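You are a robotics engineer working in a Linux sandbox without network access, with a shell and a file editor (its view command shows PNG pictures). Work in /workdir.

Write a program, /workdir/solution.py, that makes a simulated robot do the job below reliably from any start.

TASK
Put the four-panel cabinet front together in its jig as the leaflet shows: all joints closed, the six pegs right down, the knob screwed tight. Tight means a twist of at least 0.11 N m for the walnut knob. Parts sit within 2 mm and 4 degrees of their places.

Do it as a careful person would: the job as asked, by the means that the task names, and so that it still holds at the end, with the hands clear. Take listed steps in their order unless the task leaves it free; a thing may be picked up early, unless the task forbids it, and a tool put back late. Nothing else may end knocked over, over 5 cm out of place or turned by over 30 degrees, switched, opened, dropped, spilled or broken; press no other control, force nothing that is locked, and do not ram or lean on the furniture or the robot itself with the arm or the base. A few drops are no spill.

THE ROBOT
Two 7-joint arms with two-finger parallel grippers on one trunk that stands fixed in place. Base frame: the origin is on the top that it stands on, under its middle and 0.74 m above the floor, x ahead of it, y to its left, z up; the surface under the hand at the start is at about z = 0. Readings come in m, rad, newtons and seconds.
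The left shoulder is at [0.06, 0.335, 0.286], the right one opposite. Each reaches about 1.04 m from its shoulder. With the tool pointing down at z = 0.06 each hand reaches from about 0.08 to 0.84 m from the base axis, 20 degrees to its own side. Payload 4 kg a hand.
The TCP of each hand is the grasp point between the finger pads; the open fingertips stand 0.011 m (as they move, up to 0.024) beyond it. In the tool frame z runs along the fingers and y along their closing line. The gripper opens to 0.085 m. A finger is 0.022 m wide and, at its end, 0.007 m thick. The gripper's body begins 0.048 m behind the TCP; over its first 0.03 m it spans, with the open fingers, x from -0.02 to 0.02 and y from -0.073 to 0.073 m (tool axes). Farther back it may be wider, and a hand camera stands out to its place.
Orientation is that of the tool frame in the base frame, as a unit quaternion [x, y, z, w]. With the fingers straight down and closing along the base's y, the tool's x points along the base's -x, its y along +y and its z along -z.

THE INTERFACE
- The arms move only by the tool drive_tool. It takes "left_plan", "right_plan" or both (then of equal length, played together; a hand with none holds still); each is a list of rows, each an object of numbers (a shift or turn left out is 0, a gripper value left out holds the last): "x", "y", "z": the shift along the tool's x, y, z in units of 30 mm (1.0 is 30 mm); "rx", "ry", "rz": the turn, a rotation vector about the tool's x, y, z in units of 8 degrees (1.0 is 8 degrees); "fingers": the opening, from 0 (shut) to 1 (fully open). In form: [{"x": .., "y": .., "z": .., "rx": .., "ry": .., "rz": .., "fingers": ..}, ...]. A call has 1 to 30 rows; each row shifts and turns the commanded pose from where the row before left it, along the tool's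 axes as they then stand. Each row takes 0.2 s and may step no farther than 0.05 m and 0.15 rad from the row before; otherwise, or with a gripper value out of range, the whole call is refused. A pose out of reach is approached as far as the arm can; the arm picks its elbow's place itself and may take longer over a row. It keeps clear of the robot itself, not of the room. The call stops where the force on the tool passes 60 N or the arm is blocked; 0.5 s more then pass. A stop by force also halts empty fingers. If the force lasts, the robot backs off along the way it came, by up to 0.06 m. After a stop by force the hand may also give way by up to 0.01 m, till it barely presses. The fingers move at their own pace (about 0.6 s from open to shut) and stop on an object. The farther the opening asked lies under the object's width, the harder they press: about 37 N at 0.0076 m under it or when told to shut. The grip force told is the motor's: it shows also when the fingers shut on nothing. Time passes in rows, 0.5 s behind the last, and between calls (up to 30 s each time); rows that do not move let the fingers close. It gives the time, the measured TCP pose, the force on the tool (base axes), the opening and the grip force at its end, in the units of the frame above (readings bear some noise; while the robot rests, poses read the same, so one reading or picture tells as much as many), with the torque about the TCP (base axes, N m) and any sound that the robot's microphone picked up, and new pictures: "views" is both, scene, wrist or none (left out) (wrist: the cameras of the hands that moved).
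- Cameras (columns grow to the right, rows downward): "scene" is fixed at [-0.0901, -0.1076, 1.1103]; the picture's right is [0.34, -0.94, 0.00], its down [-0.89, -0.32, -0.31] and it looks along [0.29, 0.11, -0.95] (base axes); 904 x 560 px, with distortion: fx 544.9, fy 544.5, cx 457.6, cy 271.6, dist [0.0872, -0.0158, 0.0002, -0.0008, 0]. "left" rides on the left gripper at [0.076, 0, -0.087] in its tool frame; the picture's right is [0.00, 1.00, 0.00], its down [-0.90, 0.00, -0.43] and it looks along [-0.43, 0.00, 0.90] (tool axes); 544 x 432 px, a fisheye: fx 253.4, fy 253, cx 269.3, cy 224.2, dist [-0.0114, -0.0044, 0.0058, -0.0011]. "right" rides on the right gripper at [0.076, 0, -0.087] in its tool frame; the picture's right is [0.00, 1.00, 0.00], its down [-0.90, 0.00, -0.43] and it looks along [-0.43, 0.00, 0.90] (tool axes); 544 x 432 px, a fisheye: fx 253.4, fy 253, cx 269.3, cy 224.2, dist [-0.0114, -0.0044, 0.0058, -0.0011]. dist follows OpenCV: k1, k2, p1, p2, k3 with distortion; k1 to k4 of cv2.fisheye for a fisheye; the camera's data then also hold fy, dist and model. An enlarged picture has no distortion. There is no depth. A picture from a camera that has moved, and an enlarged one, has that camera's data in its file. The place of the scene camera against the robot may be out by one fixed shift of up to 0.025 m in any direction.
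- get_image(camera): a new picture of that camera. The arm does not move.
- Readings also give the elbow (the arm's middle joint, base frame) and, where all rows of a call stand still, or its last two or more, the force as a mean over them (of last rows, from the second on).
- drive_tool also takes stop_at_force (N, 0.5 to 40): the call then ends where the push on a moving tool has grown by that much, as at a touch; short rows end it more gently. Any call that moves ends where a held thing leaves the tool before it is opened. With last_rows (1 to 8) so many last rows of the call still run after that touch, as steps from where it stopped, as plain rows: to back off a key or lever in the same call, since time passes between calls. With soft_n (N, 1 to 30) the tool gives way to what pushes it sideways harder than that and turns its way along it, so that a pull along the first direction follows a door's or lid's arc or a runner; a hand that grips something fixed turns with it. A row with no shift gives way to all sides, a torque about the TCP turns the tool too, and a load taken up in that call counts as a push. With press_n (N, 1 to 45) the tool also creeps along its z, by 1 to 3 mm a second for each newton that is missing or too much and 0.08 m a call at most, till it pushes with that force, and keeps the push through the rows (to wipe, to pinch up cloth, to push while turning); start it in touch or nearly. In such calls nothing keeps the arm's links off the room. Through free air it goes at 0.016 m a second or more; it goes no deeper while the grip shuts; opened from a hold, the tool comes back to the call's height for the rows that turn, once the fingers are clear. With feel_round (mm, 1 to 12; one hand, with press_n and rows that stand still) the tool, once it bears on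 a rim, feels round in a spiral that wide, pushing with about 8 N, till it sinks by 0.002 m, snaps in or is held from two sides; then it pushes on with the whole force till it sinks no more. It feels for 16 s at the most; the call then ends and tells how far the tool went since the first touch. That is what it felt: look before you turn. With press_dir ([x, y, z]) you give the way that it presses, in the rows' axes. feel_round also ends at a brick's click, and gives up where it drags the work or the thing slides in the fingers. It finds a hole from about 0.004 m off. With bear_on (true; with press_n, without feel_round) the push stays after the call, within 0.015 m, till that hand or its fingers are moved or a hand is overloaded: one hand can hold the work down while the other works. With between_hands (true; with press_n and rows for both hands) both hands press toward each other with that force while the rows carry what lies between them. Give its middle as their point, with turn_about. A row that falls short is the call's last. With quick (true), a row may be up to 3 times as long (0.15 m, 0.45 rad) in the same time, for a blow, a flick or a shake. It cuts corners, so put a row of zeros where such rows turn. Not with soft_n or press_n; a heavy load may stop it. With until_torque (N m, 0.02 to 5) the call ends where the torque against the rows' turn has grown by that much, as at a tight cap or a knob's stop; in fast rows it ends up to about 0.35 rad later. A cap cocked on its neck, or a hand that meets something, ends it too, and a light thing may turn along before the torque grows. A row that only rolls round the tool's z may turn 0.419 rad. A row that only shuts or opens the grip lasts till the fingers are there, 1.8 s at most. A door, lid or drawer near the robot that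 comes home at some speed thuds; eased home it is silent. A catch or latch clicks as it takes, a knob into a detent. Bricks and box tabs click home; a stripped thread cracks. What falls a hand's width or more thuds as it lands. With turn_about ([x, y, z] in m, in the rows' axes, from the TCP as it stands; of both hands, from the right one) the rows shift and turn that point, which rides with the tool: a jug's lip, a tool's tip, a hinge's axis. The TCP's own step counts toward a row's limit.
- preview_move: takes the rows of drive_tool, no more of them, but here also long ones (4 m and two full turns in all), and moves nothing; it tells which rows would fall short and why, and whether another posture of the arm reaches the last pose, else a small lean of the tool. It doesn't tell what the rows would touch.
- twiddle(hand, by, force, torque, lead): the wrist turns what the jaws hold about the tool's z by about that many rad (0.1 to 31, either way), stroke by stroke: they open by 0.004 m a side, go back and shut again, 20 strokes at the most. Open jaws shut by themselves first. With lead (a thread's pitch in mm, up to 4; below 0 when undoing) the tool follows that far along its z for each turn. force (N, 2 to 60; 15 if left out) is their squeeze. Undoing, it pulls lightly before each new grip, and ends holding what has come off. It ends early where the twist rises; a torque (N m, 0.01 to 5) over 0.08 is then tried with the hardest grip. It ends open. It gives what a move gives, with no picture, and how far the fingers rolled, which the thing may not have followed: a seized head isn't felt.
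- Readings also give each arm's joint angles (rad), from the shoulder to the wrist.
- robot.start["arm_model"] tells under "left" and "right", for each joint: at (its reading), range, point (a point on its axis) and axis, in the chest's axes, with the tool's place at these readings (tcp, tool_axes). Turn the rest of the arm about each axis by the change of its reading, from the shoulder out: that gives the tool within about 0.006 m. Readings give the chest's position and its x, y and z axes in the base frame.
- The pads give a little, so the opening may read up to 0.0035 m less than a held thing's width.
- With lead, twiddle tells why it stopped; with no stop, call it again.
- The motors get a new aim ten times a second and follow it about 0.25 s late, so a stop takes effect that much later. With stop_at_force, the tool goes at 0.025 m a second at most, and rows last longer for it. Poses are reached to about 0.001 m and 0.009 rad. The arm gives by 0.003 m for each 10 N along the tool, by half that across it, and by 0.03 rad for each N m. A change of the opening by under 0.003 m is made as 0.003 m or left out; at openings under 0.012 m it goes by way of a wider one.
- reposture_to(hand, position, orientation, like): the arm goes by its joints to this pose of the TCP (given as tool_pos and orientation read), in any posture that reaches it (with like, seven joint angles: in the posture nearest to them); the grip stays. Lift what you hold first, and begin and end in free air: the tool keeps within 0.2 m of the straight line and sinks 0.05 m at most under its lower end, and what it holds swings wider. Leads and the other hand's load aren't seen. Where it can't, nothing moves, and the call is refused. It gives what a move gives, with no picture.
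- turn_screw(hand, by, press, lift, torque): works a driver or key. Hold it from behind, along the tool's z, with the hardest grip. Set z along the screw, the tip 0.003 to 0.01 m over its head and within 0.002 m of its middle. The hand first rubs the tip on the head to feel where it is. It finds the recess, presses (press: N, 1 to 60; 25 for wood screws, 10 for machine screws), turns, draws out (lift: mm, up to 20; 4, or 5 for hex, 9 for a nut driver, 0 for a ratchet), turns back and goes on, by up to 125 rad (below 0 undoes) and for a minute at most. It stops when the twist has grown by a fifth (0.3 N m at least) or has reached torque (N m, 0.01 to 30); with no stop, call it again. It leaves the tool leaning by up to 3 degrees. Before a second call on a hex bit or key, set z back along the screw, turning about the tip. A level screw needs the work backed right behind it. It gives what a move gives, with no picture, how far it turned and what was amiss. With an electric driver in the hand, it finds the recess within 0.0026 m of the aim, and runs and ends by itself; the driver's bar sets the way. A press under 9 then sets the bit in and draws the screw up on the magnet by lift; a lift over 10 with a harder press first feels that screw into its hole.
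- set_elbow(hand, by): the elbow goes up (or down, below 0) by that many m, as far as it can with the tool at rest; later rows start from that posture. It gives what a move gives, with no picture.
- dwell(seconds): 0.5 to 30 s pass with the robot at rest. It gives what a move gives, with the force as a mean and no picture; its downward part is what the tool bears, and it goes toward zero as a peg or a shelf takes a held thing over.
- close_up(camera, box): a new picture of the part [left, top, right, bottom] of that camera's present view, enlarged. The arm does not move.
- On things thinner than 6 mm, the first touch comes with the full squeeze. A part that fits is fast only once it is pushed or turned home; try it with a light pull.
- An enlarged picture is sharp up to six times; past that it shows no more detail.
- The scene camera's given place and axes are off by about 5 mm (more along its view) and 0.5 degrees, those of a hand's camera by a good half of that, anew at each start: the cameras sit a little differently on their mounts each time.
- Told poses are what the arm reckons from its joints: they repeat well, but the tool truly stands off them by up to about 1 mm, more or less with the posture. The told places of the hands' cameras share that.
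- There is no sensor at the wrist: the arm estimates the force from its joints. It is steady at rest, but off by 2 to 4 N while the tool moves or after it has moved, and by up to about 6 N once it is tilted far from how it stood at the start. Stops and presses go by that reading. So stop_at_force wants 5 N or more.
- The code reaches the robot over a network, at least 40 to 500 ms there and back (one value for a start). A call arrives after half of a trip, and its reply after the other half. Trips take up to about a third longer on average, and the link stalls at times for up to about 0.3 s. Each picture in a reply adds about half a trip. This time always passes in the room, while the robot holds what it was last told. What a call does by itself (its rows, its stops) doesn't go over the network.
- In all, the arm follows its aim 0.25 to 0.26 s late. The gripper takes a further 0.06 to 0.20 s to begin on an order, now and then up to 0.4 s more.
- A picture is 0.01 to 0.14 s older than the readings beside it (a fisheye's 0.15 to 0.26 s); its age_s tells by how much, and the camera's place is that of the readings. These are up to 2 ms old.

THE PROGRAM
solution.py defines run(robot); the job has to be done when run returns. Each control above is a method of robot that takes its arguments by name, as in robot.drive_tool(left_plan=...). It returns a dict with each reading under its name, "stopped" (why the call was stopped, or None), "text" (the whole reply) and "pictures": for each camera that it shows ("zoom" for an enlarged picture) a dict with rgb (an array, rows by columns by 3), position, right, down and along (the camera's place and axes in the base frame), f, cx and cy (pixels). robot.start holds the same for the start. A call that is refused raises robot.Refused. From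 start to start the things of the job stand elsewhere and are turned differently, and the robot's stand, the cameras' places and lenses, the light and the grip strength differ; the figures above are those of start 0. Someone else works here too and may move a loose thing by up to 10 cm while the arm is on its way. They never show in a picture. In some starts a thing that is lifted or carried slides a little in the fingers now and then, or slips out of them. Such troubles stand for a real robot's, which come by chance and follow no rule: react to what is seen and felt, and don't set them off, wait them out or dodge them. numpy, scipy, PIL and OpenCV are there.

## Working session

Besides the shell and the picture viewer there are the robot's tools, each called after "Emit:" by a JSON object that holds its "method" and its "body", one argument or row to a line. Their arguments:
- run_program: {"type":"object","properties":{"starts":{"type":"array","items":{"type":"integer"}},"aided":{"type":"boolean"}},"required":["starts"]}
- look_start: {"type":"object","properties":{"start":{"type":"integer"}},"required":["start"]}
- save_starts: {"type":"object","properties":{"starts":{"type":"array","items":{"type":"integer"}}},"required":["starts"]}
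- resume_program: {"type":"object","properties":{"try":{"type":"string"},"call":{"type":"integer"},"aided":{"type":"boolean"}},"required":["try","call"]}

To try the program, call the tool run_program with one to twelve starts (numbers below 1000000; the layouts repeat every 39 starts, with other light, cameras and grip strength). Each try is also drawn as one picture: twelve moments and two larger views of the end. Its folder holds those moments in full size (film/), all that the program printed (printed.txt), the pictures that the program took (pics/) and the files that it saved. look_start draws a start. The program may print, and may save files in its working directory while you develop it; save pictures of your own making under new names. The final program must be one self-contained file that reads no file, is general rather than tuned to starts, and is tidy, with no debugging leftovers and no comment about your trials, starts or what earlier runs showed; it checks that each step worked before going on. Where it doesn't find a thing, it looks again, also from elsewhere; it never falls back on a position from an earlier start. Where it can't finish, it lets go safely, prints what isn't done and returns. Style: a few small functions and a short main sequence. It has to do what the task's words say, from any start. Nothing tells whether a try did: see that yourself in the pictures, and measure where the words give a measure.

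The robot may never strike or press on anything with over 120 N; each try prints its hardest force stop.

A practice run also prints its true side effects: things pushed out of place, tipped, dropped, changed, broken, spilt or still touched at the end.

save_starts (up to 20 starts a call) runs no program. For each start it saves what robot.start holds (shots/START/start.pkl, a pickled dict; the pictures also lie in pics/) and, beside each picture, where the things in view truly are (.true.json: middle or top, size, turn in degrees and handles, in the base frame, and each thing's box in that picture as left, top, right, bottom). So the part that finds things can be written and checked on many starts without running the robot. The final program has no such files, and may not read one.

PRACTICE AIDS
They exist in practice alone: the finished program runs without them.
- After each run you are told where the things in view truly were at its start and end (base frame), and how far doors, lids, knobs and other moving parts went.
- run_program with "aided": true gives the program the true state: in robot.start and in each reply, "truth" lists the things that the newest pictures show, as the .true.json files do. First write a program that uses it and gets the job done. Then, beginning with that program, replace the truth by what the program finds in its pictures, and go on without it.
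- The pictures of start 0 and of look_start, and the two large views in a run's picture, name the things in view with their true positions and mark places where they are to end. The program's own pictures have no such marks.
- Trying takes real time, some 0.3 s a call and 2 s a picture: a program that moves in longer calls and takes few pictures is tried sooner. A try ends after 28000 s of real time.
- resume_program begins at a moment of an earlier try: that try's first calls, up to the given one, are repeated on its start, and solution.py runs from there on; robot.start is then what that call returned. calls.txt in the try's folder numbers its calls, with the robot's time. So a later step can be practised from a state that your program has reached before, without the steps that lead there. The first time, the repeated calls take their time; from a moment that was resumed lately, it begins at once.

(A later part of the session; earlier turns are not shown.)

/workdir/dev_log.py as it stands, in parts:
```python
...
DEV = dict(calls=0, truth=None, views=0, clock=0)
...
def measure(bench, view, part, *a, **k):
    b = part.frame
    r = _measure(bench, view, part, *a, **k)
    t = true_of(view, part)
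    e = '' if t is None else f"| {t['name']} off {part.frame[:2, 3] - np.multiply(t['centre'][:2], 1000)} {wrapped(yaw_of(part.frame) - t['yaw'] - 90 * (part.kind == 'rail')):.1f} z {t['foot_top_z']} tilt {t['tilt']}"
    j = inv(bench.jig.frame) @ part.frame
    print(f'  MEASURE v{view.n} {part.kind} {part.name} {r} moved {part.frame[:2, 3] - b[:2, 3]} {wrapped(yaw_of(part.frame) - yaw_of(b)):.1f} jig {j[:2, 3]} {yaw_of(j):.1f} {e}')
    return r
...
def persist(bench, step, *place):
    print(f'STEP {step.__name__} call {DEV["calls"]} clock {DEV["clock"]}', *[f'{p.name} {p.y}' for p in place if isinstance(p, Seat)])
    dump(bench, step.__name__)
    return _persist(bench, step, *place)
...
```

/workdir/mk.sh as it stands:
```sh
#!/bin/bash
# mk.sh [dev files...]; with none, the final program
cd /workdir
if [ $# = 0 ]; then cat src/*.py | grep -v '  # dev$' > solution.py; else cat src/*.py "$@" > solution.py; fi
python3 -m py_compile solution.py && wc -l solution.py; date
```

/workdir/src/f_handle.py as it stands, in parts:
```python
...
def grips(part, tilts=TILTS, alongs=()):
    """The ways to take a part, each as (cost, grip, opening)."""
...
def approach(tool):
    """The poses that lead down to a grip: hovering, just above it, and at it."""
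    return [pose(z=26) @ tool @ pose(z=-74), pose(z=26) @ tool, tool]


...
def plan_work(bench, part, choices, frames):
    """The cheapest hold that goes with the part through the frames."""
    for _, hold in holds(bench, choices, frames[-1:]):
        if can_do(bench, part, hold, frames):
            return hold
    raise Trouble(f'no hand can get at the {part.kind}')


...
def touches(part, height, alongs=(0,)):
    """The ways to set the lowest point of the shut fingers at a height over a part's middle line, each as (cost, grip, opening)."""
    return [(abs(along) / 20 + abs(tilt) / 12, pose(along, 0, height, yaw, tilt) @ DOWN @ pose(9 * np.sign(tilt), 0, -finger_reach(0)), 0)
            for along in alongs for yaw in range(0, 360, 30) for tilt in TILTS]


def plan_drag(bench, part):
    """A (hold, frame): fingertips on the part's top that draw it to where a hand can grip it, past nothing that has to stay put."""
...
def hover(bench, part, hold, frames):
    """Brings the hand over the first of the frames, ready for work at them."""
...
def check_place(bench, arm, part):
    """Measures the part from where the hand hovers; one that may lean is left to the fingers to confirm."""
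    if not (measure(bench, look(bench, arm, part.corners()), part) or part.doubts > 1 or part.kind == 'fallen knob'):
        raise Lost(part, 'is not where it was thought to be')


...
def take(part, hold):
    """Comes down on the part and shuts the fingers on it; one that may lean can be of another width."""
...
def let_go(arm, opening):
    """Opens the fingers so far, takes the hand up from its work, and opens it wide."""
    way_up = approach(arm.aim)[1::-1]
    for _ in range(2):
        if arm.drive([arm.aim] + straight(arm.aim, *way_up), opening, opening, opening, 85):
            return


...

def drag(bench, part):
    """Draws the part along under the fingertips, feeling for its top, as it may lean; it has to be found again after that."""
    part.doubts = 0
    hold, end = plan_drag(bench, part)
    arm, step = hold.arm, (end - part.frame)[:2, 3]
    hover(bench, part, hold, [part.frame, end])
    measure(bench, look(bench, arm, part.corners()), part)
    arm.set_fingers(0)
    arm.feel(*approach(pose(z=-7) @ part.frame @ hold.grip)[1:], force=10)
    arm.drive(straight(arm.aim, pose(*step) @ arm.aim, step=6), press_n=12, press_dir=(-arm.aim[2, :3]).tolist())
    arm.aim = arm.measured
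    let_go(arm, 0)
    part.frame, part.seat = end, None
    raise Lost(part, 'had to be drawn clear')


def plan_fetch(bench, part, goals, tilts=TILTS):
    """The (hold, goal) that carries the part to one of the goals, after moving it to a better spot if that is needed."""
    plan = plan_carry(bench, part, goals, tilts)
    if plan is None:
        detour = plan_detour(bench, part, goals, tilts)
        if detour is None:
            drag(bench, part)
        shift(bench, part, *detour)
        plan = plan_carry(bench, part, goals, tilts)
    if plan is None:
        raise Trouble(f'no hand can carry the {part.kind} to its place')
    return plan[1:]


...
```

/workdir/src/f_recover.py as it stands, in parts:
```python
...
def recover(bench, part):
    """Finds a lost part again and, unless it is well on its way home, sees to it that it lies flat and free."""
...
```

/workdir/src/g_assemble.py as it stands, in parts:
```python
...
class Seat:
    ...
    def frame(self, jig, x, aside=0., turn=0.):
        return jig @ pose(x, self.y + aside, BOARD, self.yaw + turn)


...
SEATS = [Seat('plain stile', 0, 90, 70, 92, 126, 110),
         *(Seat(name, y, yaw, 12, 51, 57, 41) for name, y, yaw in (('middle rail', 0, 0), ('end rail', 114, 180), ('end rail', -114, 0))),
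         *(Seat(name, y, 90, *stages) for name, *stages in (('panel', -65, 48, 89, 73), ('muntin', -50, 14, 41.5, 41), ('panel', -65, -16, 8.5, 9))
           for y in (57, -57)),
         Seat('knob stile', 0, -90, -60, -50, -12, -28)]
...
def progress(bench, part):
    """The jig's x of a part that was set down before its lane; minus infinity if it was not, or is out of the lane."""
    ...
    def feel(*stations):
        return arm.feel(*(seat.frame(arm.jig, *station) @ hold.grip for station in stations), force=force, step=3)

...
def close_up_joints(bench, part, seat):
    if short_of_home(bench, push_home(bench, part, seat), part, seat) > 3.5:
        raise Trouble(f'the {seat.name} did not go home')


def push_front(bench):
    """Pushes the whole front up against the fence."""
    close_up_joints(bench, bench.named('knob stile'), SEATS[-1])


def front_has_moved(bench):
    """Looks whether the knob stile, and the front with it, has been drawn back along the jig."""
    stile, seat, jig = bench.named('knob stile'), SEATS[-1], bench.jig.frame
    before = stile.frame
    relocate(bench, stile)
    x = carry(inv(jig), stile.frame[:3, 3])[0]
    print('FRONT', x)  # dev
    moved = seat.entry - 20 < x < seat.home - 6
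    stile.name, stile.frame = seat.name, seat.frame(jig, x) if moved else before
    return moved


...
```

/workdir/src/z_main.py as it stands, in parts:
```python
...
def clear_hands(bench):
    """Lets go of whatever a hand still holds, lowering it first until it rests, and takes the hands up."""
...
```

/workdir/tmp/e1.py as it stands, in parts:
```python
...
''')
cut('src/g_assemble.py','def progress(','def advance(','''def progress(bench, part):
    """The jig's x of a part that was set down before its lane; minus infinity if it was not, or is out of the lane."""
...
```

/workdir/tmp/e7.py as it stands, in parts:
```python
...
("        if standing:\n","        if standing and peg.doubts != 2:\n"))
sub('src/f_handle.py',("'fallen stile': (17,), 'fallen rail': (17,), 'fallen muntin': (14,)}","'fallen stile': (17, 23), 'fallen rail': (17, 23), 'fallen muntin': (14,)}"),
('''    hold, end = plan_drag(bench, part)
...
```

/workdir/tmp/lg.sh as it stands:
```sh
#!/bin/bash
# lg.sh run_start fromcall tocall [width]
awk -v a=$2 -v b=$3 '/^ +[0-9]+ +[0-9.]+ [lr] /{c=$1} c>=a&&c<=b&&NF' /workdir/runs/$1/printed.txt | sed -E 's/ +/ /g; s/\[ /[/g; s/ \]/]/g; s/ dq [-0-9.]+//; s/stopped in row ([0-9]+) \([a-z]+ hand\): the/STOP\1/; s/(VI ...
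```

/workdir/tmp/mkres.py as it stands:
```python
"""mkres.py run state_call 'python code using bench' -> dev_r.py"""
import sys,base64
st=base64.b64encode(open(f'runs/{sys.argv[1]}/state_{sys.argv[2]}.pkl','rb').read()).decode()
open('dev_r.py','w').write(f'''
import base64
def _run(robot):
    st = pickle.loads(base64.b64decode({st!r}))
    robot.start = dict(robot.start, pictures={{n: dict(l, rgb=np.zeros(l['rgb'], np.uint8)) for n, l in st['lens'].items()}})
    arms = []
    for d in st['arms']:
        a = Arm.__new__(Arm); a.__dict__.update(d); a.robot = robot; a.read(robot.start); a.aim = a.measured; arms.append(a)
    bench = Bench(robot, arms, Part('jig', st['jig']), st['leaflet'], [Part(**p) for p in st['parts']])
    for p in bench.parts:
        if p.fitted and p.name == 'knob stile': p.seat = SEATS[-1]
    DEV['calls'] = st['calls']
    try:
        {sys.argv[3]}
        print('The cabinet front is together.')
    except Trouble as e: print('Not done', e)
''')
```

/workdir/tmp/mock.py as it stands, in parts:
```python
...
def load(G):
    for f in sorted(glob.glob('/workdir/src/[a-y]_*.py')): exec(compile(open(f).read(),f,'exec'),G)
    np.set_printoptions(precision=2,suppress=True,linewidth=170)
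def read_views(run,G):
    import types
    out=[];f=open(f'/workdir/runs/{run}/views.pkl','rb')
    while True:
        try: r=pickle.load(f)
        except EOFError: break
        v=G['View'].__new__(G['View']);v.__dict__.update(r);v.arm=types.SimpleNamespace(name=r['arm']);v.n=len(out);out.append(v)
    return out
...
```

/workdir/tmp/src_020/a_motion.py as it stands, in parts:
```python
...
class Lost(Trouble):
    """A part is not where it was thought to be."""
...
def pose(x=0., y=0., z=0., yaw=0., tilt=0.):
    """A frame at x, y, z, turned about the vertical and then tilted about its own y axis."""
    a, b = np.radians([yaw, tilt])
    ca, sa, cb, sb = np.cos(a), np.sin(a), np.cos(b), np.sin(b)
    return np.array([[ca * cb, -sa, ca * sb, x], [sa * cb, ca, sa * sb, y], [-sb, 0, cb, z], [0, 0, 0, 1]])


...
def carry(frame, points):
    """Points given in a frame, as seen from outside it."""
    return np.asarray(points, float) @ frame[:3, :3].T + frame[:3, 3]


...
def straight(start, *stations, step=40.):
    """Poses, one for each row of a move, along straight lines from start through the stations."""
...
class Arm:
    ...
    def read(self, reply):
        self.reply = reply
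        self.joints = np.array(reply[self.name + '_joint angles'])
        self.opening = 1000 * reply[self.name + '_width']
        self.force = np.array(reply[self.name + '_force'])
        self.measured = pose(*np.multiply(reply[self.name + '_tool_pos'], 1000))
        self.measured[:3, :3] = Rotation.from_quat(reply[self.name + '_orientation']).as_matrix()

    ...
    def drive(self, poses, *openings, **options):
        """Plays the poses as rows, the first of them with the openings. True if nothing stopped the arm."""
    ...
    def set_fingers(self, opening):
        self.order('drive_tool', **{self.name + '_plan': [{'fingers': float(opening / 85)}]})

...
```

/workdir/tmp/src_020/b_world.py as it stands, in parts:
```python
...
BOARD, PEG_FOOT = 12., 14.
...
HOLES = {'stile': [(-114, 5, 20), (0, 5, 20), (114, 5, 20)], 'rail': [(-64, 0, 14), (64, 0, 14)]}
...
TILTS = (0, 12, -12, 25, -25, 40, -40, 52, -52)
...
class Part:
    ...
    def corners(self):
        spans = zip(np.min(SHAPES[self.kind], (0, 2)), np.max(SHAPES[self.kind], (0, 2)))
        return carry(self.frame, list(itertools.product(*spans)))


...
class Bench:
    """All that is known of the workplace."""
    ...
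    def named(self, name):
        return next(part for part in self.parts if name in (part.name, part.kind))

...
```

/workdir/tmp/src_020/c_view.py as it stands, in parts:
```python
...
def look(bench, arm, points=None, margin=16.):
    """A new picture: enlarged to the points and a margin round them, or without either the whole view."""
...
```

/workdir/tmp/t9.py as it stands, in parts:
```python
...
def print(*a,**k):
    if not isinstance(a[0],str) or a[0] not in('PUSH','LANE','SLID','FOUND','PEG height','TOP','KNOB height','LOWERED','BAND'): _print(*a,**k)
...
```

Emit:
{"method": "resume_program", "body": {
  "try": "020_start216",
  "call": 501,
  "aided": true
}}

```text
start 216: the program ran to its end; ended at 1333 s after 85 calls; force stops 0; side effects: none; picture: runs/022_start216/film.png
truly, at the start (base frame, m): plain stile middle [0.314, 0.262, 0.01], turned 2.0 degrees; knob stile middle [0.512, 0.407, 0.014], turned 6.0 degrees; end rail middle [0.252, 0.366, 0.01], turned 102.0 degrees; double-grooved rail middle [0.632, 0.296, 0.01], turned 64.0 degrees; end rail middle [0.27, 0.489, 0.01], turned 93.0 degrees; muntin bar middle [0.403, -0.242, 0.01], turned -97.0 degrees; raised panel middle [0.342, -0.235, 0.01], turned -90.0 degrees; raised panel middle [0.126, -0.181, 0.01], turned -86.0 degrees; muntin bar middle [0.199, -0.442, 0.01], turned 83.0 degrees; raised panel middle [0.378, -0.352, 0.01], turned -88.0 degrees; raised panel middle [0.289, -0.419, 0.01], turned -107.0 degrees; draw peg middle [0.482, -0.212, 0.029], turned -96.0 degrees; draw peg middle [0.479, -0.247, 0.029], turned -96.0 degrees; draw peg middle [0.475, -0.281, 0.029], turned -96.0 degrees; draw peg middle [0.472, -0.316, 0.029], turned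 -96.0 degrees; draw peg middle [0.468, -0.351, 0.029], turned -96.0 degrees
truly, at the end (base frame, m): plain stile middle [0.409, 0.001, 0.022], turned -95.0 degrees; knob stile middle [0.269, 0.004, 0.026], turned 85.0 degrees; end rail middle [0.329, -0.111, 0.022], turned 89.0 degrees; double-grooved rail middle [0.339, 0.003, 0.022], turned 89.0 degrees; end rail middle [0.348, 0.116, 0.022], turned -91.0 degrees; muntin bar middle [0.343, 0.059, 0.022], turned -92.0 degrees; raised panel middle [0.375, 0.059, 0.022], turned -92.0 degrees; raised panel middle [0.312, 0.06, 0.022], turned -92.0 degrees; muntin bar middle [0.334, -0.054, 0.022], turned -92.0 degrees; raised panel middle [0.365, -0.055, 0.022], turned 88.0 degrees; raised panel middle [0.303, -0.054, 0.022], turned -92.0 degrees; draw peg middle [0.394, -0.112, 0.035], turned -83.0 degrees; draw peg middle [0.403, 0.002, 0.035], turned -82.0 degrees; draw peg middle [0.412, 0.116, 0.035], turned -37.0 degrees; draw peg middle [0.284, 0.117, 0.035], turned -16.0 degrees; draw peg middle [0.275, 0.003, 0.035], turned -15.0 degrees
```

```bash
cd /workdir; tmp/lg.sh 022_start216 500 540 200 | head -70
```

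```text
 502 1185.7 r move travel n 4 to [247.7 2.4 139.1] err [0.91 -0.25 -0.02] [1. -4. 3.] w 84.7 F [1.6 0.4 0.3] 
 503 1187.4 r come_down push_home n 2 to [248.8 2.2 65.1] err [-0.8 0.12 -0.32] [-4. -1. 3.] w 8.1 F [1.5 0.2 0.8] 
 504 1188.7 r feel come_down n 6 to [248.8 2.2 39.1] err [-0.3 0.02 25.58] [-1. -1. 3.] w 8.1 F [1.7 0.4 0.9] STOP3 force on the tool changed
 505 1189.9 r feel clear_han n 7 to [248.5 2.2 30.] err [-0.1 -0. 34.6] [0. 0. 0.] w 8.1 F [1.3 0.4 0.6] STOP3 force on the tool changed
 506 1192.1 r let_go clear_han n 4 to [248.3 2.3 164.6] err [0.4 -0.4 0.3] [-0. 3. -1.] w 85.1 F [1.2 -0.5 -0.4] 
the knob stile or something else was in the way of the fingers; trying again
 507 1193.6 r move travel n 4 to [239. -63.8 265.] err [0.2 -0.88 0.41] [8. 2. -4.] w 85.1 F [1.8 1.3 -0.3] 
 VIEW 0 look_at
FRONT -70.58764316743813
 509 1198.8 r move park n13 to [380. -417.7 400.] err [-0.8 -0.03 0.3] [-0. -1. -2.] w 85.1 F [2.9 1.2 -0.5] 
 510 1204.7 l move travel n26 to [203.7 2.4 139.1] err [-0.3 -0.17 -0.92] [1. 1. 0.] w 84.7 F [-1. 0.2 1.] 
 511 1206.3 l come_down push_home n 2 to [203.7 2.4 65.1] err [0.2 0.53 -0.12] [-3. 0. 3.] w 0.0 F [-0.3 0.1 0.] 
 512 1208.2 l feel come_down n 6 to [203.7 2.4 39.1] err [0.4 0.63 -0.02] [-3. 0. 3.] w 0.0 F [0.3 0.8 0.4] 
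 513 1212.3 l feel feel n23 to [270.3 2.3 39.1] err [-32.29 0.75 0.68] [3. 8. -8.] w 0.0 F [-3.1 0.7 -0.4] STOP17 force on the tool changed
WIGGLE at -44.51955398424698
 514 1215.4 l feel feel n18 to [270.3 2.3 39.1] err [-32.29 -0.05 -0.62] [-6. -3. -3.] w 0.0 F [-3. -1.1 0.] STOP12 force on the tool changed
PUSH knob stile reached -16.21
 515 1217.2 l push_home close_up_ n 5 to [269.1 2.4 139.1] err [0.12 -0.86 0.58] [4. -7. 9.] w 85.1 F [-1.3 0.9 0.] 
 VIEW 1 short_of_home
REAR knob stile 6.2 -15.31 33
 TRUE knob stile [0.267, 0.004, 0.026] 86.0 x-home -16.7
the knob stile did not go home; trying again
 517 1218.5 l move travel n 1 to [231. 2.4 139.1] err [-0.48 0.34 -0.32] [-1. -1. 0.] w 85.1 F [0.1 1.7 -1.2] 
 518 1220.0 l come_down push_home n 2 to [231. 2.4 65.1] err [-0.18 -0.46 -0.12] [4. 4. 2.] w 0.0 F [-1.4 1.7 0.] 
 519 1221.9 l feel come_down n 6 to [231. 2.4 39.1] err [-0.28 0.04 0.08] [-0. -0. 2.] w 0.0 F [0.5 -0.1 -0.7] 
 520 1224.2 l feel feel n14 to [270.3 2.3 39.1] err [-31.79 0.15 0.08] [-4. 7. -5.] w 0.0 F [-1. 0.4 -1.5] STOP8 force on the tool changed 
WIGGLE at -43.980741221822015
 521 1227.3 l feel feel n17 to [270.3 2.3 39.1] err [-31.59 0.05 -0.22] [3. -6. -3.] w 0.0 F [-2.8 -0.1 -1.2] STOP12 force on the tool changed
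PUSH knob stile reached -15.43
 522 1229.1 l push_home close_up_ n 5 to [269.9 2.4 139.1] err [0.25 -0.16 1.18] [3. 3. 6.] w 84.7 F [0.3 0.9 -1.2] 
 VIEW 2 short_of_home
REAR knob stile 5.9 -13.83 33
 TRUE knob stile [0.268, 0.004, 0.026] 86.0 x-home -15.7
the knob stile did not go home; trying again
 524 1230.3 l move travel n 1 to [232.5 2.4 139.1] err [-0.35 -0.56 -0.02] [1. 1. 6.] w 84.7 F [0.2 -0.1 -0.3] 
 525 1231.5 l come_down push_home n 2 to [232.5 2.4 65.1] err [0.15 0.24 -0.42] [-4. -1. 7.] w 0.0 F [-0.6 0.6 -0.4] 
 526 1233.4 l feel come_down n 6 to [232.5 2.4 39.1] err [0.75 0.14 -0.22] [-1. -1. -1.] w 0.0 F [-1.5 0.6 0.7] 
 527 1235.6 l feel feel n13 to [270.3 2.3 39.1] err [-31.29 -0.25 0.78] [4. 4. -11.] w 0.0 F [-2.6 0.4 0.] STOP7 force on the tool changed 
WIGGLE at -43.40382723444297
 528 1238.8 l feel feel n17 to [270.3 2.3 39.1] err [-30.99 1.15 -0.72] [-3. 0. 2.] w 0.0 F [-1.8 0.7 -1.2] STOP12 force on the tool changed
PUSH knob stile reached -14.99
 529 1240.6 l push_home close_up_ n 5 to [270.3 2.4 139.1] err [-0.4 -0.26 0.58] [-0. -3. 12.] w 85.1 F [0.1 0.8 -1.] 
 VIEW 3 short_of_home
REAR knob stile 5.2 -13.29 33
 TRUE knob stile [0.268, 0.004, 0.026] 86.0 x-home -15.7
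the knob stile did not go home; trying again
 531 1241.8 l move travel n 1 to [233. 2.4 139.1] err [-0.1 -0.36 0.08] [-0. -6. 9.] w 85.1 F [-0.9 0.8 0.4] 
 532 1242.9 l come_down push_home n 2 to [233. 2.4 65.1] err [0.2 -0.76 -0.72] [3. -0. 3.] w 0.0 F [0.6 1.3 1.3] 
 533 1244.8 l feel come_down n 6 to [233. 2.4 39.1] err [0.2 0.04 -0.12] [4. -1. 3.] w 0.0 F [0. -0.1 1.2] 
 534 1246.9 l feel feel n13 to [270.3 2.3 39.1] err [-30.99 -0.35 0.58] [-3. 3. -5.] w 0.0 F [-2.2 0.9 1.7] STOP7 force on the tool changed 
WIGGLE at -43.06478745044194
 535 1250.0 l feel feel n17 to [270.3 2.3 39.1] err [-30.79 -0.55 -0.12] [4. -1. -5.] w 0.0 F [-1.5 -0.3 -0.4] STOP12 force on the tool changed
PUSH knob stile reached -14.75
 536 1251.7 l push_home close_up_ n 5 to [270.5 2.4 139.1] err [-0.34 0.64 0.48] [-1. -4. 9.] w 84.7 F [-1.3 1.2 -1.5] 
 VIEW 4 short_of_home
REAR knob stile 5.1 -12.85 33
 TRUE knob stile [0.268, 0.004, 0.026] 86.0 x-home -15.7
the knob stile did not go home; trying again
 538 1252.9 l move travel n 1 to [233.4 2.4 139.1] err [0.16 0.64 -0.32] [-0. -6. 12.] w 84.7 F [0. -0.2 0.5] 
 539 1254.4 l come_down push_home n 2 to [233.4 2.4 65.1] err [-1.14 -0.36 0.18] [-3. 6. -5.] w 0.0 F [-0.9 -0.1 -0.1] 
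 540 1256.3 l feel come_down n 6 to [233.4 2.4 39.1] err [-0.74 -0.76 -0.52] [-1. 7. -5.] w 0.0 F [-0.5 0.6 0.5] 
```

View /workdir/runs/022_start216/film.png

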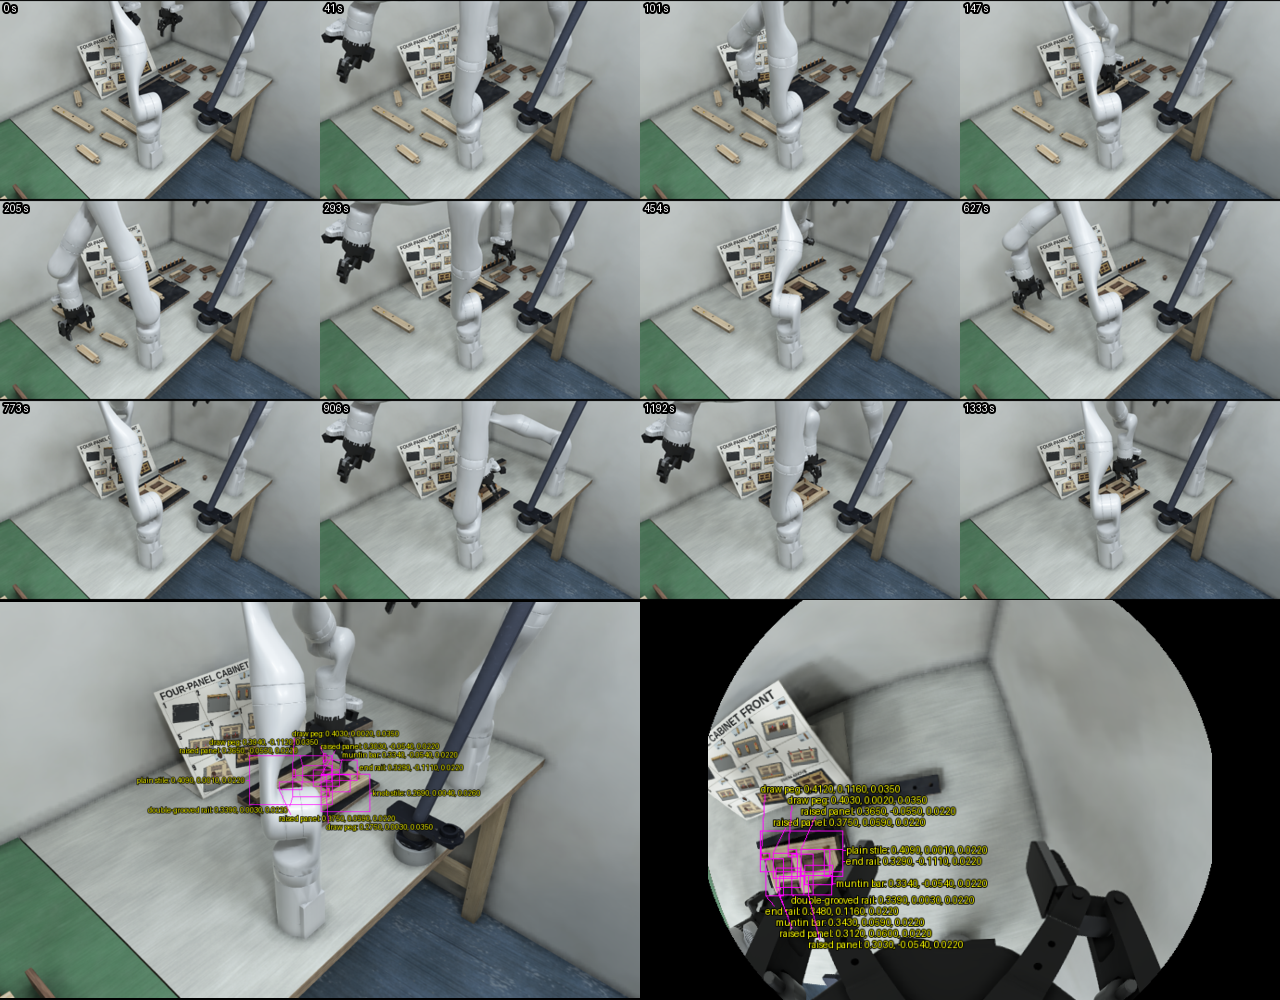

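```bash
cd /workdir; python3 - <<'E'
import sys;sys.path.insert(0,'tmp');from sub import *
cut('src/f_handle.py','def drag(bench, part):','def plan_fetch','''def draw(hold, frame, *shifts, force=12):
    """Feels with shut fingers for the top of what lies at the frame, presses on it and goes through the shifts (x, y)."""
    arm = hold.arm
    arm.set_fingers(0)
    arm.feel(*approach(pose(z=-7) @ frame @ hold.grip)[1:], force=10)
    way = straight(arm.aim, *(pose(*step) @ arm.aim for step in shifts), step=6)
    arm.drive(way, press_n=force, press_dir=(-arm.aim[2, :3]).tolist())
    arm.aim = arm.measured
    let_go(arm, 0)


def drag(bench, part):
    """Draws the part along under the fingertips; it has to be found again after that."""
    part.doubts = 0
    hold, end = plan_drag(bench, part)
    hover(bench, part, hold, [part.frame, end])
    measure(bench, look(bench, hold.arm, part.corners()), part)
    draw(hold, part.frame, (end - part.frame)[:2, 3])
    part.frame, part.seat = end, None
    raise Lost(part, 'had to be drawn clear')


''')
sub('src/g_assemble.py',
('''    """Pushes the whole front up against the fence."""
    close_up_joints(bench, bench.named('knob stile'), SEATS[-1])
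''','''    """Pushes the whole front up against the fence; from far back, fingertips first work it in between the corner blocks."""
    leading, stile, seat, jig = bench.named('plain stile'), bench.named('knob stile'), SEATS[-1], bench.jig.frame
    short = seat.home - progress(bench, stile)
    if short > 10:
        frames = [SEATS[0].frame(jig, SEATS[0].home - gap) for gap in (short, 10)]
        hold = plan_work(bench, leading, touches(leading, 22, (57, -57)), frames)
        hover(bench, leading, hold, frames)
        ahead = max(short - 28, 0) + np.arange(0, 16, 3)
        draw(hold, frames[0], *zip(ahead, itertools.cycle((5, -5))), (ahead[-1] + 3, 0), force=20)
    close_up_joints(bench, stile, seat)
'''))
E
cat > tmp/exp1.py <<'E'
def show(bench, arm, tag):
    look(bench, arm)
    T = DEV['truth']['things'] if isinstance(DEV['truth'], dict) else DEV['truth']
    print('   STATE', tag, [(t['name'][:6], t['centre'][:2], t['yaw']) for t in T if 'stile' in t['name'] or 'double' in t['name']])
_draw = draw
def draw(hold, *a, **k):
    _draw(hold, *a, **k); show(DEV['bench'], hold.arm, 'drawn')
def experiment(bench):
    DEV['bench'] = bench
    persist(bench, push_front)
    leading, jig = bench.named('plain stile'), bench.jig.frame
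    for along, side in ((57, 6), (-57, -6), (57, -6), (-57, 6)):
        frames = [SEATS[0].frame(jig, x) for x in (110, 68)]
        hold = plan_work(bench, leading, touches(leading, 22, (along,)), frames)
        hover(bench, leading, hold, frames)
        draw(hold, frames[0], (-38, 0), (-42, side), force=20)
        front_has_moved(bench)
        persist(bench, push_front)
E
python3 tmp/mkres.py 020_start216 501 'experiment(bench)'; ./mk.sh dev_log.py dev_r.py tmp/exp1.py
```

```text
1822 solution.py
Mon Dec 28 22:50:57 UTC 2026
```

Emit:
{"method": "resume_program", "body": {
  "try": "020_start216",
  "call": 501,
  "aided": true
}}

```text
start 216: the program ran to its end; ended at 1522 s after 151 calls; force stops 0; side effects: none; picture: runs/023_start216/film.png
truly, at the start (base frame, m): plain stile middle [0.314, 0.262, 0.01], turned 2.0 degrees; knob stile middle [0.512, 0.407, 0.014], turned 6.0 degrees; end rail middle [0.252, 0.366, 0.01], turned 102.0 degrees; double-grooved rail middle [0.632, 0.296, 0.01], turned 64.0 degrees; end rail middle [0.27, 0.489, 0.01], turned 93.0 degrees; muntin bar middle [0.403, -0.242, 0.01], turned -97.0 degrees; raised panel middle [0.342, -0.235, 0.01], turned -90.0 degrees; raised panel middle [0.126, -0.181, 0.01], turned -86.0 degrees; muntin bar middle [0.199, -0.442, 0.01], turned 83.0 degrees; raised panel middle [0.378, -0.352, 0.01], turned -88.0 degrees; raised panel middle [0.289, -0.419, 0.01], turned -107.0 degrees; draw peg middle [0.482, -0.212, 0.029], turned -96.0 degrees; draw peg middle [0.479, -0.247, 0.029], turned -96.0 degrees; draw peg middle [0.475, -0.281, 0.029], turned -96.0 degrees; draw peg middle [0.472, -0.316, 0.029], turned -96.0 degrees; draw peg middle [0.468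, -0.351, 0.029], turned -96.0 degrees
truly, at the end (base frame, m): plain stile middle [0.41, 0.005, 0.022], turned -85.0 degrees; knob stile middle [0.271, -0.001, 0.026], turned 95.0 degrees; end rail middle [0.351, -0.111, 0.022], turned 92.0 degrees; double-grooved rail middle [0.34, 0.002, 0.022], turned 92.0 degrees; end rail middle [0.33, 0.115, 0.022], turned -88.0 degrees; muntin bar middle [0.335, 0.059, 0.022], turned -87.0 degrees; raised panel middle [0.366, 0.06, 0.022], turned -87.0 degrees; raised panel middle [0.303, 0.057, 0.022], turned -87.0 degrees; muntin bar middle [0.345, -0.055, 0.022], turned -87.0 degrees; raised panel middle [0.377, -0.053, 0.022], turned 93.0 degrees; raised panel middle [0.314, -0.056, 0.022], turned -87.0 degrees; draw peg middle [0.414, -0.109, 0.035], turned -74.0 degrees; draw peg middle [0.404, 0.004, 0.035], turned -74.0 degrees; draw peg middle [0.393, 0.118, 0.035], turned -29.0 degrees; draw peg middle [0.266, 0.113, 0.035], turned -7.0 degrees; draw peg middle [0.276, -0.001, 0.035], turned -6.0 degrees
```

```bash
cd /workdir; grep -E "STATE|PUSH|WIGGLE|trying|FRONT|TRUE|Not done|draw " runs/023_start216/printed.txt | sed -E 's/ +/ /g' | cut -c1-190 | head -60
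```

```text
the knob stile or something else was in the way of the fingers; trying again
FRONT -70.58764316743813
 511 1204.1 r feel draw n23 to [378. -54.7 50.6] err [ 0.42 -0.01 5.38] [-1. 2. 3.] dq 0.02 w 0.0 F [1.6 0.7 0.4] stopped in row 23 (right hand): the force on the tool change
 512 1207.6 r draw draw n14 to [411. -54.7 56. ] err [-4.69 3.6 -0.1 ] [7. 4. 4.] dq 0.01 w 0.0 F [-10.2 1.8 22.2] 
 513 1209.6 r let_go draw n 4 to [406.7 -51.6 155.9] err [ 3.96 -2.61 -9.5 ] [-8. -8. -4.] dq 0.03 w 84.7 F [1.5 1.1 0.3] 
 STATE drawn [('plain ', [0.402, 0.005], -86.0), ('knob s', [0.262, -0.002], 94.0), ('double', [0.332, 0.002], 93.0)]
WIGGLE at -44.418818475269774
PUSH knob stile reached -15.75
 TRUE knob stile [0.268, -0.001, 0.026] 94.0 x-home -15.7
the knob stile did not go home; trying again
 525 1241.1 l feel draw n23 to [399.3 59.3 50.6] err [ 0.24 -1.31 5.38] [ 3. -3. 2.] dq 0.02 w 0.0 F [-1.4 1.7 1.5] stopped in row 23 (left hand): the force on the tool changed
 526 1244.2 l draw draw n12 to [417.5 58. 56. ] err [-3.1 -3.7 0. ] [-7. 6. -4.] dq 0.01 w 0.0 F [-9.6 -0.9 17.8] 
 527 1246.2 l let_go draw n 4 to [414.6 54.5 156. ] err [ 2.58 2.95 -7.6 ] [ 5. -5. 4.] dq 0.02 w 85.1 F [-0.3 0.2 1. ] 
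 STATE drawn [('plain ', [0.408, 0.005], -86.0), ('knob s', [0.268, -0.001], 94.0), ('double', [0.338, 0.002], 92.0)]
WIGGLE at -43.2194483790292
PUSH knob stile reached -14.01
 TRUE knob stile [0.27, -0.001, 0.026] 95.0 x-home -13.7
the knob stile did not go home; trying again
 538 1271.1 l feel draw n23 to [405.8 59.3 50.6] err [-0.09 -0.6 5.28] [-2. -1. -0.] dq 0.02 w 0.0 F [-0.6 0. 2. ] stopped in row 23 (left hand): the force on the tool changed
 539 1274.2 l draw draw n12 to [423.7 58.7 55.9] err [-4.4 -3. 0.1] [-2. 15. -0.] dq 0.01 w 0.0 F [-12.9 -1.8 20.6] 
 540 1276.2 l let_go draw n 4 to [420.3 56. 156. ] err [ 2.69 2.86 -8.49] [ 3. -21. 4.] dq 0.04 w 84.7 F [0.1 0.5 0. ] 
 STATE drawn [('plain ', [0.409, 0.005], -85.0), ('knob s', [0.27, -0.001], 95.0), ('double', [0.34, 0.002], 92.0)]
WIGGLE at -41.687889140513136
PUSH knob stile reached -13.57
 TRUE knob stile [0.271, -0.001, 0.026] 95.0 x-home -12.7
the knob stile did not go home; trying again
 551 1299.5 l feel draw n23 to [405.7 59.3 50.6] err [0.26 0.8 5.18] [-0. -0. -4.] dq 0.02 w 0.0 F [-0.4 -0.8 1.9] stopped in row 23 (left hand): the force on the tool changed
 552 1302.6 l draw draw n12 to [424. 60.1 55.8] err [-5.6 -2.3 0.1] [-1. 11. -6.] dq 0.01 w 0.0 F [-12.3 -0.5 20.2] 
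 553 1304.6 l let_go draw n 4 to [419.2 57.9 155.9] err [ 3.91 2.21 -8.6 ] [ 3. -13. 6.] dq 0.03 w 84.7 F [ 0.5 1.1 -0.6] 
 STATE drawn [('plain ', [0.41, 0.005], -85.0), ('knob s', [0.27, -0.001], 95.0), ('double', [0.34, 0.002], 92.0)]
WIGGLE at -41.34159006875153
PUSH knob stile reached -13.47
 TRUE knob stile [0.271, -0.001, 0.026] 95.0 x-home -12.7
the knob stile did not go home; trying again
 564 1328.8 l feel draw n23 to [406.9 59.3 50.6] err [0.17 0.2 5.28] [ 2. -1. -0.] dq 0.01 w 0.0 F [-1.3 -1.4 1.7] stopped in row 23 (left hand): the force on the tool changed
 565 1331.9 l draw draw n12 to [425.1 59.5 55.9] err [-5.2 -1.8 -0.1] [-1. 13. -2.] dq 0.01 w 0.0 F [-12.4 1.5 21. ] 
 566 1333.8 l let_go draw n 4 to [420.8 57.6 155.8] err [ 4. 1.99 -8.59] [ -1. -12. 4.] dq 0.04 w 85.1 F [0.2 0.3 0.1] 
 STATE drawn [('plain ', [0.41, 0.005], -85.0), ('knob s', [0.27, -0.001], 95.0), ('double', [0.34, 0.002], 92.0)]
WIGGLE at -41.58002871268608
PUSH knob stile reached -13.68
 TRUE knob stile [0.271, -0.001, 0.026] 95.0 x-home -12.7
the knob stile did not go home; trying again
 577 1357.8 l feel draw n23 to [407.1 59.3 50.6] err [ 0.88 -0.2 5.38] [0. 0. 0.] dq 0.01 w 0.0 F [-1.2 0.6 2.1] stopped in row 23 (left hand): the force on the tool changed
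 578 1360.9 l draw draw n12 to [426. 59.1 56. ] err [-5.1 -3. -0.2] [-3. 13. -4.] dq 0.01 w 0.0 F [-12.1 -0.3 19.3] 
 579 1362.9 l let_go draw n 4 to [421.9 56.3 155.8] err [ 2.93 2.3 -8.19] [ 4. -16. 4.] dq 0.03 w 84.7 F [-1.3 0.3 -0.3] 
 STATE drawn [('plain ', [0.41, 0.005], -85.0), ('knob s', [0.27, -0.001], 95.0), ('double', [0.34, 0.002], 92.0)]
WIGGLE at -41.64132899850354
PUSH knob stile reached -13.64
 TRUE knob stile [0.271, -0.001, 0.026] 95.0 x-home -12.7
the knob stile did not go home; trying again
 590 1386.7 l feel draw n23 to [406. 59.3 50.6] err [-0.56 0.5 5.28] [ 4. -1. -4.] dq 0.02 w 0.0 F [-0.8 0.9 -0.8] stopped in row 23 (left hand): the force on the tool changed
 591 1389.8 l draw draw n12 to [423.4 59.8 55.9] err [-4.2 -1.8 0.1] [-3. 13. -6.] dq 0.01 w 0.0 F [-12.5 0.2 19.2] 
 592 1391.7 l let_go draw n 4 to [420.1 57.9 156. ] err [ 3. 1.49 -9.49] [ 3. -13. 6.] dq 0.03 w 84.7 F [-0.4 0.4 0. ] 
 STATE drawn [('plain ', [0.41, 0.005], -85.0), ('knob s', [0.27, -0.001], 95.0), ('double', [0.34, 0.002], 92.0)]
WIGGLE at -41.71887693036179
PUSH knob stile reached -13.37
 TRUE knob stile [0.271, -0.001, 0.026] 95.0 x-home -12.7
the knob stile did not go home; trying again
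 603 1415.7 l feel draw n23 to [405.1 59.3 50.6] err [-0.23 0.3 5.28] [ 6. -2. -4.] dq 0.02 w 0.0 F [0. 1.2 1. ] stopped in row 23 (left hand): the force on the tool changed
 604 1418.8 l draw draw n12 to [422.9 59.6 55.9] err [-4.7 -3.3 0.2] [-6. 10. -4.] dq 0.01 w 0.0 F [-12.8 0.7 18.7] 
```

```bash
cd /workdir; cp tmp/src_020/f_handle.py tmp/fh.py; python3 - <<'E'
import sys;sys.path.insert(0,'tmp');from sub import *
old=open('tmp/fh.py').read();old=old[old.index('def drag(bench, part):'):old.index('def plan_fetch')]
cut('src/f_handle.py','def draw(hold','def plan_fetch',old)
cut('src/g_assemble.py','def push_front','def front_has_moved','''def lead_in(bench, peg, short):
    """Leads the front, which lies so far short of the fence, by its foremost middle peg in between the corner blocks."""
    seat, hole = SEATS[0], pose(*HOLES['stile'][1][:2], PEG_FOOT - BOARD)
    stations = (seat.home, 0), (seat.home - short, 0), (68, -3), (88, -3), (88, 3), (100, 2)
    home, *frames = (seat.frame(bench.jig.frame, *station) @ hole for station in stations)
    peg.frame = frames[0]
    hold = plan_work(bench, peg, grips(peg, TILTS[:3]), frames)
    arm = hold.arm
    hover(bench, peg, hold, frames)
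    check_place(bench, arm, peg)
    take(peg, hold)
    arm.feel(*(arm.jig @ inv(bench.jig.frame) @ frame @ hold.grip for frame in frames[1:]), force=25, step=3)
    short = (home - arm.measured @ inv(hold.grip))[:3, 3] @ bench.jig.frame[:3, 0]
    peg.frame = home
    let_go(arm, hold.opening)
    return short


def push_front(bench):
    """Pushes the whole front up against the fence; if it lies far back, it would catch unless it is led in first."""
    stile, seat, hole = bench.named('knob stile'), SEATS[-1], carry(bench.named('plain stile').frame, HOLES['stile'][1])
    short = seat.home - progress(bench, stile)
    for peg in bench.parts:
        if short > 9 and peg.kind == 'peg' and peg.fitted and norm(peg.frame[:3, 3] - hole) < 70:
            stile.frame = seat.frame(bench.jig.frame, seat.home - lead_in(bench, peg, short))
    close_up_joints(bench, stile, seat)


''')
E
cat > tmp/t47.py <<'E'
import sys;sys.path.insert(0,'tmp');from mock import *
load(globals())
rng=np.random.default_rng(0)
for run in ['020_start201','020_start211','020_start231','020_start241','020_start251','020_start216']:
    out=[]
    for v in read_views(run,globals()):
        if 'press_down' in v.tag and 'drive_peg' in v.tag:
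            b=Bench(None,[],Part('jig',v.jig),v.leaflet,[Part(k,f,n,fitted=fit) for k,n,f,fit in v.parts]);v.arm.tint=v.tint
            p=[p for p in b.parts if p.name=='set peg' and not p.fitted][0];f=p.frame
            p.frame=pose(*rng.uniform(-5,5,2))@f;ok=measure(b,v,p);out.append((ok,(p.frame-f)[:2,3].round(1).tolist()))
    print(run,out)
E
python3 tmp/t47.py
```

```text
020_start201 [(True, [0.6, 0.4]), (True, [-1.0, -0.3]), (True, [-1.3, -0.8]), (True, [0.7, 0.3]), (True, [0.0, -0.7]), (True, [0.2, -0.8])]
020_start211 [(True, [0.7, -0.2]), (True, [-0.8, -0.7]), (True, [-0.5, 0.4]), (True, [0.2, -0.3]), (True, [0.6, 0.6]), (True, [-0.3, 0.4])]
020_start231 [(True, [0.8, 1.0]), (True, [-0.2, -0.1]), (True, [0.3, -1.0]), (True, [-0.3, -1.9]), (True, [0.8, -0.3]), (True, [0.1, 1.0])]
020_start241 [(True, [0.1, 0.5]), (True, [-0.4, -0.5]), (True, [0.5, 1.1]), (True, [0.1, 0.7]), (True, [-0.4, 1.2]), (True, [0.4, -1.0])]
020_start251 [(True, [-1.4, 0.6]), (True, [-1.1, -0.3]), (True, [0.4, -0.9]), (True, [-0.9, 0.7]), (True, [0.6, -0.5]), (True, [-0.4, 0.2])]
020_start216 [(True, [-0.5, 0.1]), (True, [-0.6, -0.3]), (True, [-1.9, 0.9]), (True, [-0.2, 1.1]), (True, [0.1, 0.8]), (True, [0.5, -0.6])]
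```

```bash
cd /workdir; cat > tmp/exp1.py <<'E'
def show(bench, arm, tag):
    look(bench, arm)
    T = DEV['truth']['things'] if isinstance(DEV['truth'], dict) else DEV['truth']
    print('   STATE', tag, [(t['name'][:6], t['centre'], t['yaw']) for t in T if 'stile' in t['name'] or 'double' in t['name'] or 'peg' in t['name'] and abs(t['centre'][1]) < .02])
_lead_in = lead_in
def lead_in(bench, peg, short):
    r = _lead_in(bench, peg, short); DEV['peg'] = peg
    show(bench, min(bench.arms, key=lambda a: a.aim[2, 3]), f'led {r:.1f}')
    return r
def experiment(bench):
    try: push_front(bench)
    except Lost as e:
        clear_hands(bench); recover(bench, e.part)
    peg, jig = DEV['peg'], bench.jig.frame
    for side in (4,):
        hold = plan_work(bench, peg, grips(peg, TILTS[:1]), [peg.frame])
        hover(bench, peg, hold, [peg.frame]); check_place(bench, hold.arm, peg); take(peg, hold)
        a = hold.arm.aim
        hold.arm.feel(pose(-36) @ a, pose(-42, side) @ a, force=25, step=6)
        let_go(hold.arm, hold.opening); show(bench, hold.arm, 'displaced')
        bench.named('knob stile').frame = SEATS[-1].frame(jig, -70)
        try: close_up_joints(bench, bench.named('knob stile'), SEATS[-1])
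        except Trouble as e:
            print(e); push_front(bench)
E
python3 tmp/mkres.py 020_start216 501 'experiment(bench)'; ./mk.sh dev_log.py dev_r.py tmp/exp1.py
```

```text
1837 solution.py
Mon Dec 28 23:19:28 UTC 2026
```

Emit:
{"method": "resume_program", "body": {
  "try": "020_start216",
  "call": 501,
  "aided": true
}}

```text
start 216: the program ran to its end; ended at 1253 s after 36 calls; force stops 0; side effects: none; picture: runs/024_start216/film.png
truly, at the start (base frame, m): plain stile middle [0.314, 0.262, 0.01], turned 2.0 degrees; knob stile middle [0.512, 0.407, 0.014], turned 6.0 degrees; end rail middle [0.252, 0.366, 0.01], turned 102.0 degrees; double-grooved rail middle [0.632, 0.296, 0.01], turned 64.0 degrees; end rail middle [0.27, 0.489, 0.01], turned 93.0 degrees; muntin bar middle [0.403, -0.242, 0.01], turned -97.0 degrees; raised panel middle [0.342, -0.235, 0.01], turned -90.0 degrees; raised panel middle [0.126, -0.181, 0.01], turned -86.0 degrees; muntin bar middle [0.199, -0.442, 0.01], turned 83.0 degrees; raised panel middle [0.378, -0.352, 0.01], turned -88.0 degrees; raised panel middle [0.289, -0.419, 0.01], turned -107.0 degrees; draw peg middle [0.482, -0.212, 0.029], turned -96.0 degrees; draw peg middle [0.479, -0.247, 0.029], turned -96.0 degrees; draw peg middle [0.475, -0.281, 0.029], turned -96.0 degrees; draw peg middle [0.472, -0.316, 0.029], turned -96.0 degrees; draw peg middle [0.468, -0.351, 0.029], turned -96.0 degrees
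truly, at the end (base frame, m): plain stile middle [0.422, 0.001, 0.022], turned -90.0 degrees; knob stile middle [0.285, 0.001, 0.026], turned 90.0 degrees; end rail middle [0.353, -0.113, 0.022], turned 90.0 degrees; double-grooved rail middle [0.353, 0.001, 0.022], turned 90.0 degrees; end rail middle [0.354, 0.115, 0.022], turned -90.0 degrees; muntin bar middle [0.353, 0.058, 0.022], turned -90.0 degrees; raised panel middle [0.384, 0.059, 0.022], turned -90.0 degrees; raised panel middle [0.321, 0.059, 0.022], turned -90.0 degrees; muntin bar middle [0.353, -0.055, 0.022], turned -90.0 degrees; raised panel middle [0.384, -0.055, 0.022], turned 90.0 degrees; raised panel middle [0.321, -0.055, 0.022], turned -90.0 degrees; draw peg middle [0.416, -0.113, 0.035], turned -79.0 degrees; draw peg middle [0.417, 0.001, 0.035], turned -81.0 degrees; draw peg middle [0.416, 0.115, 0.035], turned -34.0 degrees; draw peg middle [0.291, 0.115, 0.035], turned -11.0 degrees; draw peg middle [0.291, 0.001, 0.035], turned -11.0 degrees
```

```bash
cd /workdir; grep -E "STATE|PUSH|WIGGLE|trying|FRONT|TRUE|Not done|lead_in|MEASURE|Error|home" runs/024_start216/printed.txt | sed -E 's/ +/ /g' | cut -c1-260 | head -60
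```

```text
 503 1187.4 r come_down push_home n 2 to [248.8 2.2 65.1] err [-0.8 0.12 -0.32] [-4. -1. 3.] dq 0.01 w 8.1 F [1.5 0.2 0.8] 
FRONT -70.58764316743813
 VIEW 1 call 510 look/check_place/lead_in/lead_in/push_front/recover/experiment
 MEASURE v1 peg set peg True moved [ 2.7 -0.8] 0.0 jig [65.11 -0.8 ] 90.0 | draw peg off [0.7 0.51] 169.0 z [0.014, 0.056] tilt 0
 514 1205.6 r feel lead_in n15 to [406.7 4.1 64.9] err [-2.6 -1.32 0.36] [-10. 8. 5.] dq 0.01 w 8.1 F [-3. -3.5 1.1] 
 515 1208.2 r let_go lead_in n 4 to [406.7 4.1 164.9] err [-0.4 0.38 0.36] [-1. -2. 3.] dq 0.00 w 85.1 F [ 1.9 0.5 -1.2] 
 VIEW 2 call 516 look/show/lead_in/push_front/recover/experiment
 STATE led 11.9 [('plain ', [0.409, 0.002, 0.022], -88.0), ('knob s', [0.269, 0.001, 0.026], 92.0), ('double', [0.339, 0.001, 0.022], 90.0), ('draw p', [0.403, 0.002, 0.035], -78.0), ('draw p', [0.275, 0.001, 0.035], -9.0)]
 519 1219.2 l come_down push_home n 2 to [234.4 2.4 65.1] err [-0.11 -0.26 0.08] [-0. -3. 2.] dq 0.01 w 0.0 F [-0.3 0.3 -0.7] 
PUSH knob stile reached 1.18
 522 1226.1 l push_home close_up_ n 5 to [286.5 2.4 139.1] err [ 0.33 -0.55 0.48] [ 1. -1. 9.] dq 0.01 w 84.7 F [-1.6 0.5 -0.3] 
 VIEW 3 call 523 look/short_of_home/short_of_home/close_up_joints/push_front/recover/experiment
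 TRUE knob stile [0.285, 0.001, 0.026] 90.0 x-home 1.3
 MEASURE v4 peg set peg True moved [-0.2 -0.9] 0.0 jig [104.8 -0.9] 90.0 | draw peg off [-1.61 0.4 ] 170.0 z [0.014, 0.056] tilt 0
 STATE displaced [('plain ', [0.381, 0.003, 0.022], -90.0), ('knob s', [0.243, 0.002, 0.026], 90.0), ('double', [0.312, 0.002, 0.022], 91.0), ('draw p', [0.375, 0.003, 0.035], -81.0), ('draw p', [0.249, 0.002, 0.035], -11.0)]
 533 1243.3 l come_down push_home n 2 to [204.3 2.4 65.1] err [-0.69 -0.17 -0.42] [ 1. -1. 3.] dq 0.03 w 0.0 F [0.4 0.8 0.7] 
PUSH knob stile reached 1.32
 536 1252.2 l push_home close_up_ n 5 to [286.6 2.4 139.1] err [-0.61 0.55 0.88] [-3. -6. 2.] dq 0.01 w 85.1 F [-1.4 1.1 0.5] 
 VIEW 6 call 537 look/short_of_home/short_of_home/close_up_joints/experiment/run
 TRUE knob stile [0.285, 0.001, 0.026] 90.0 x-home 1.3
```

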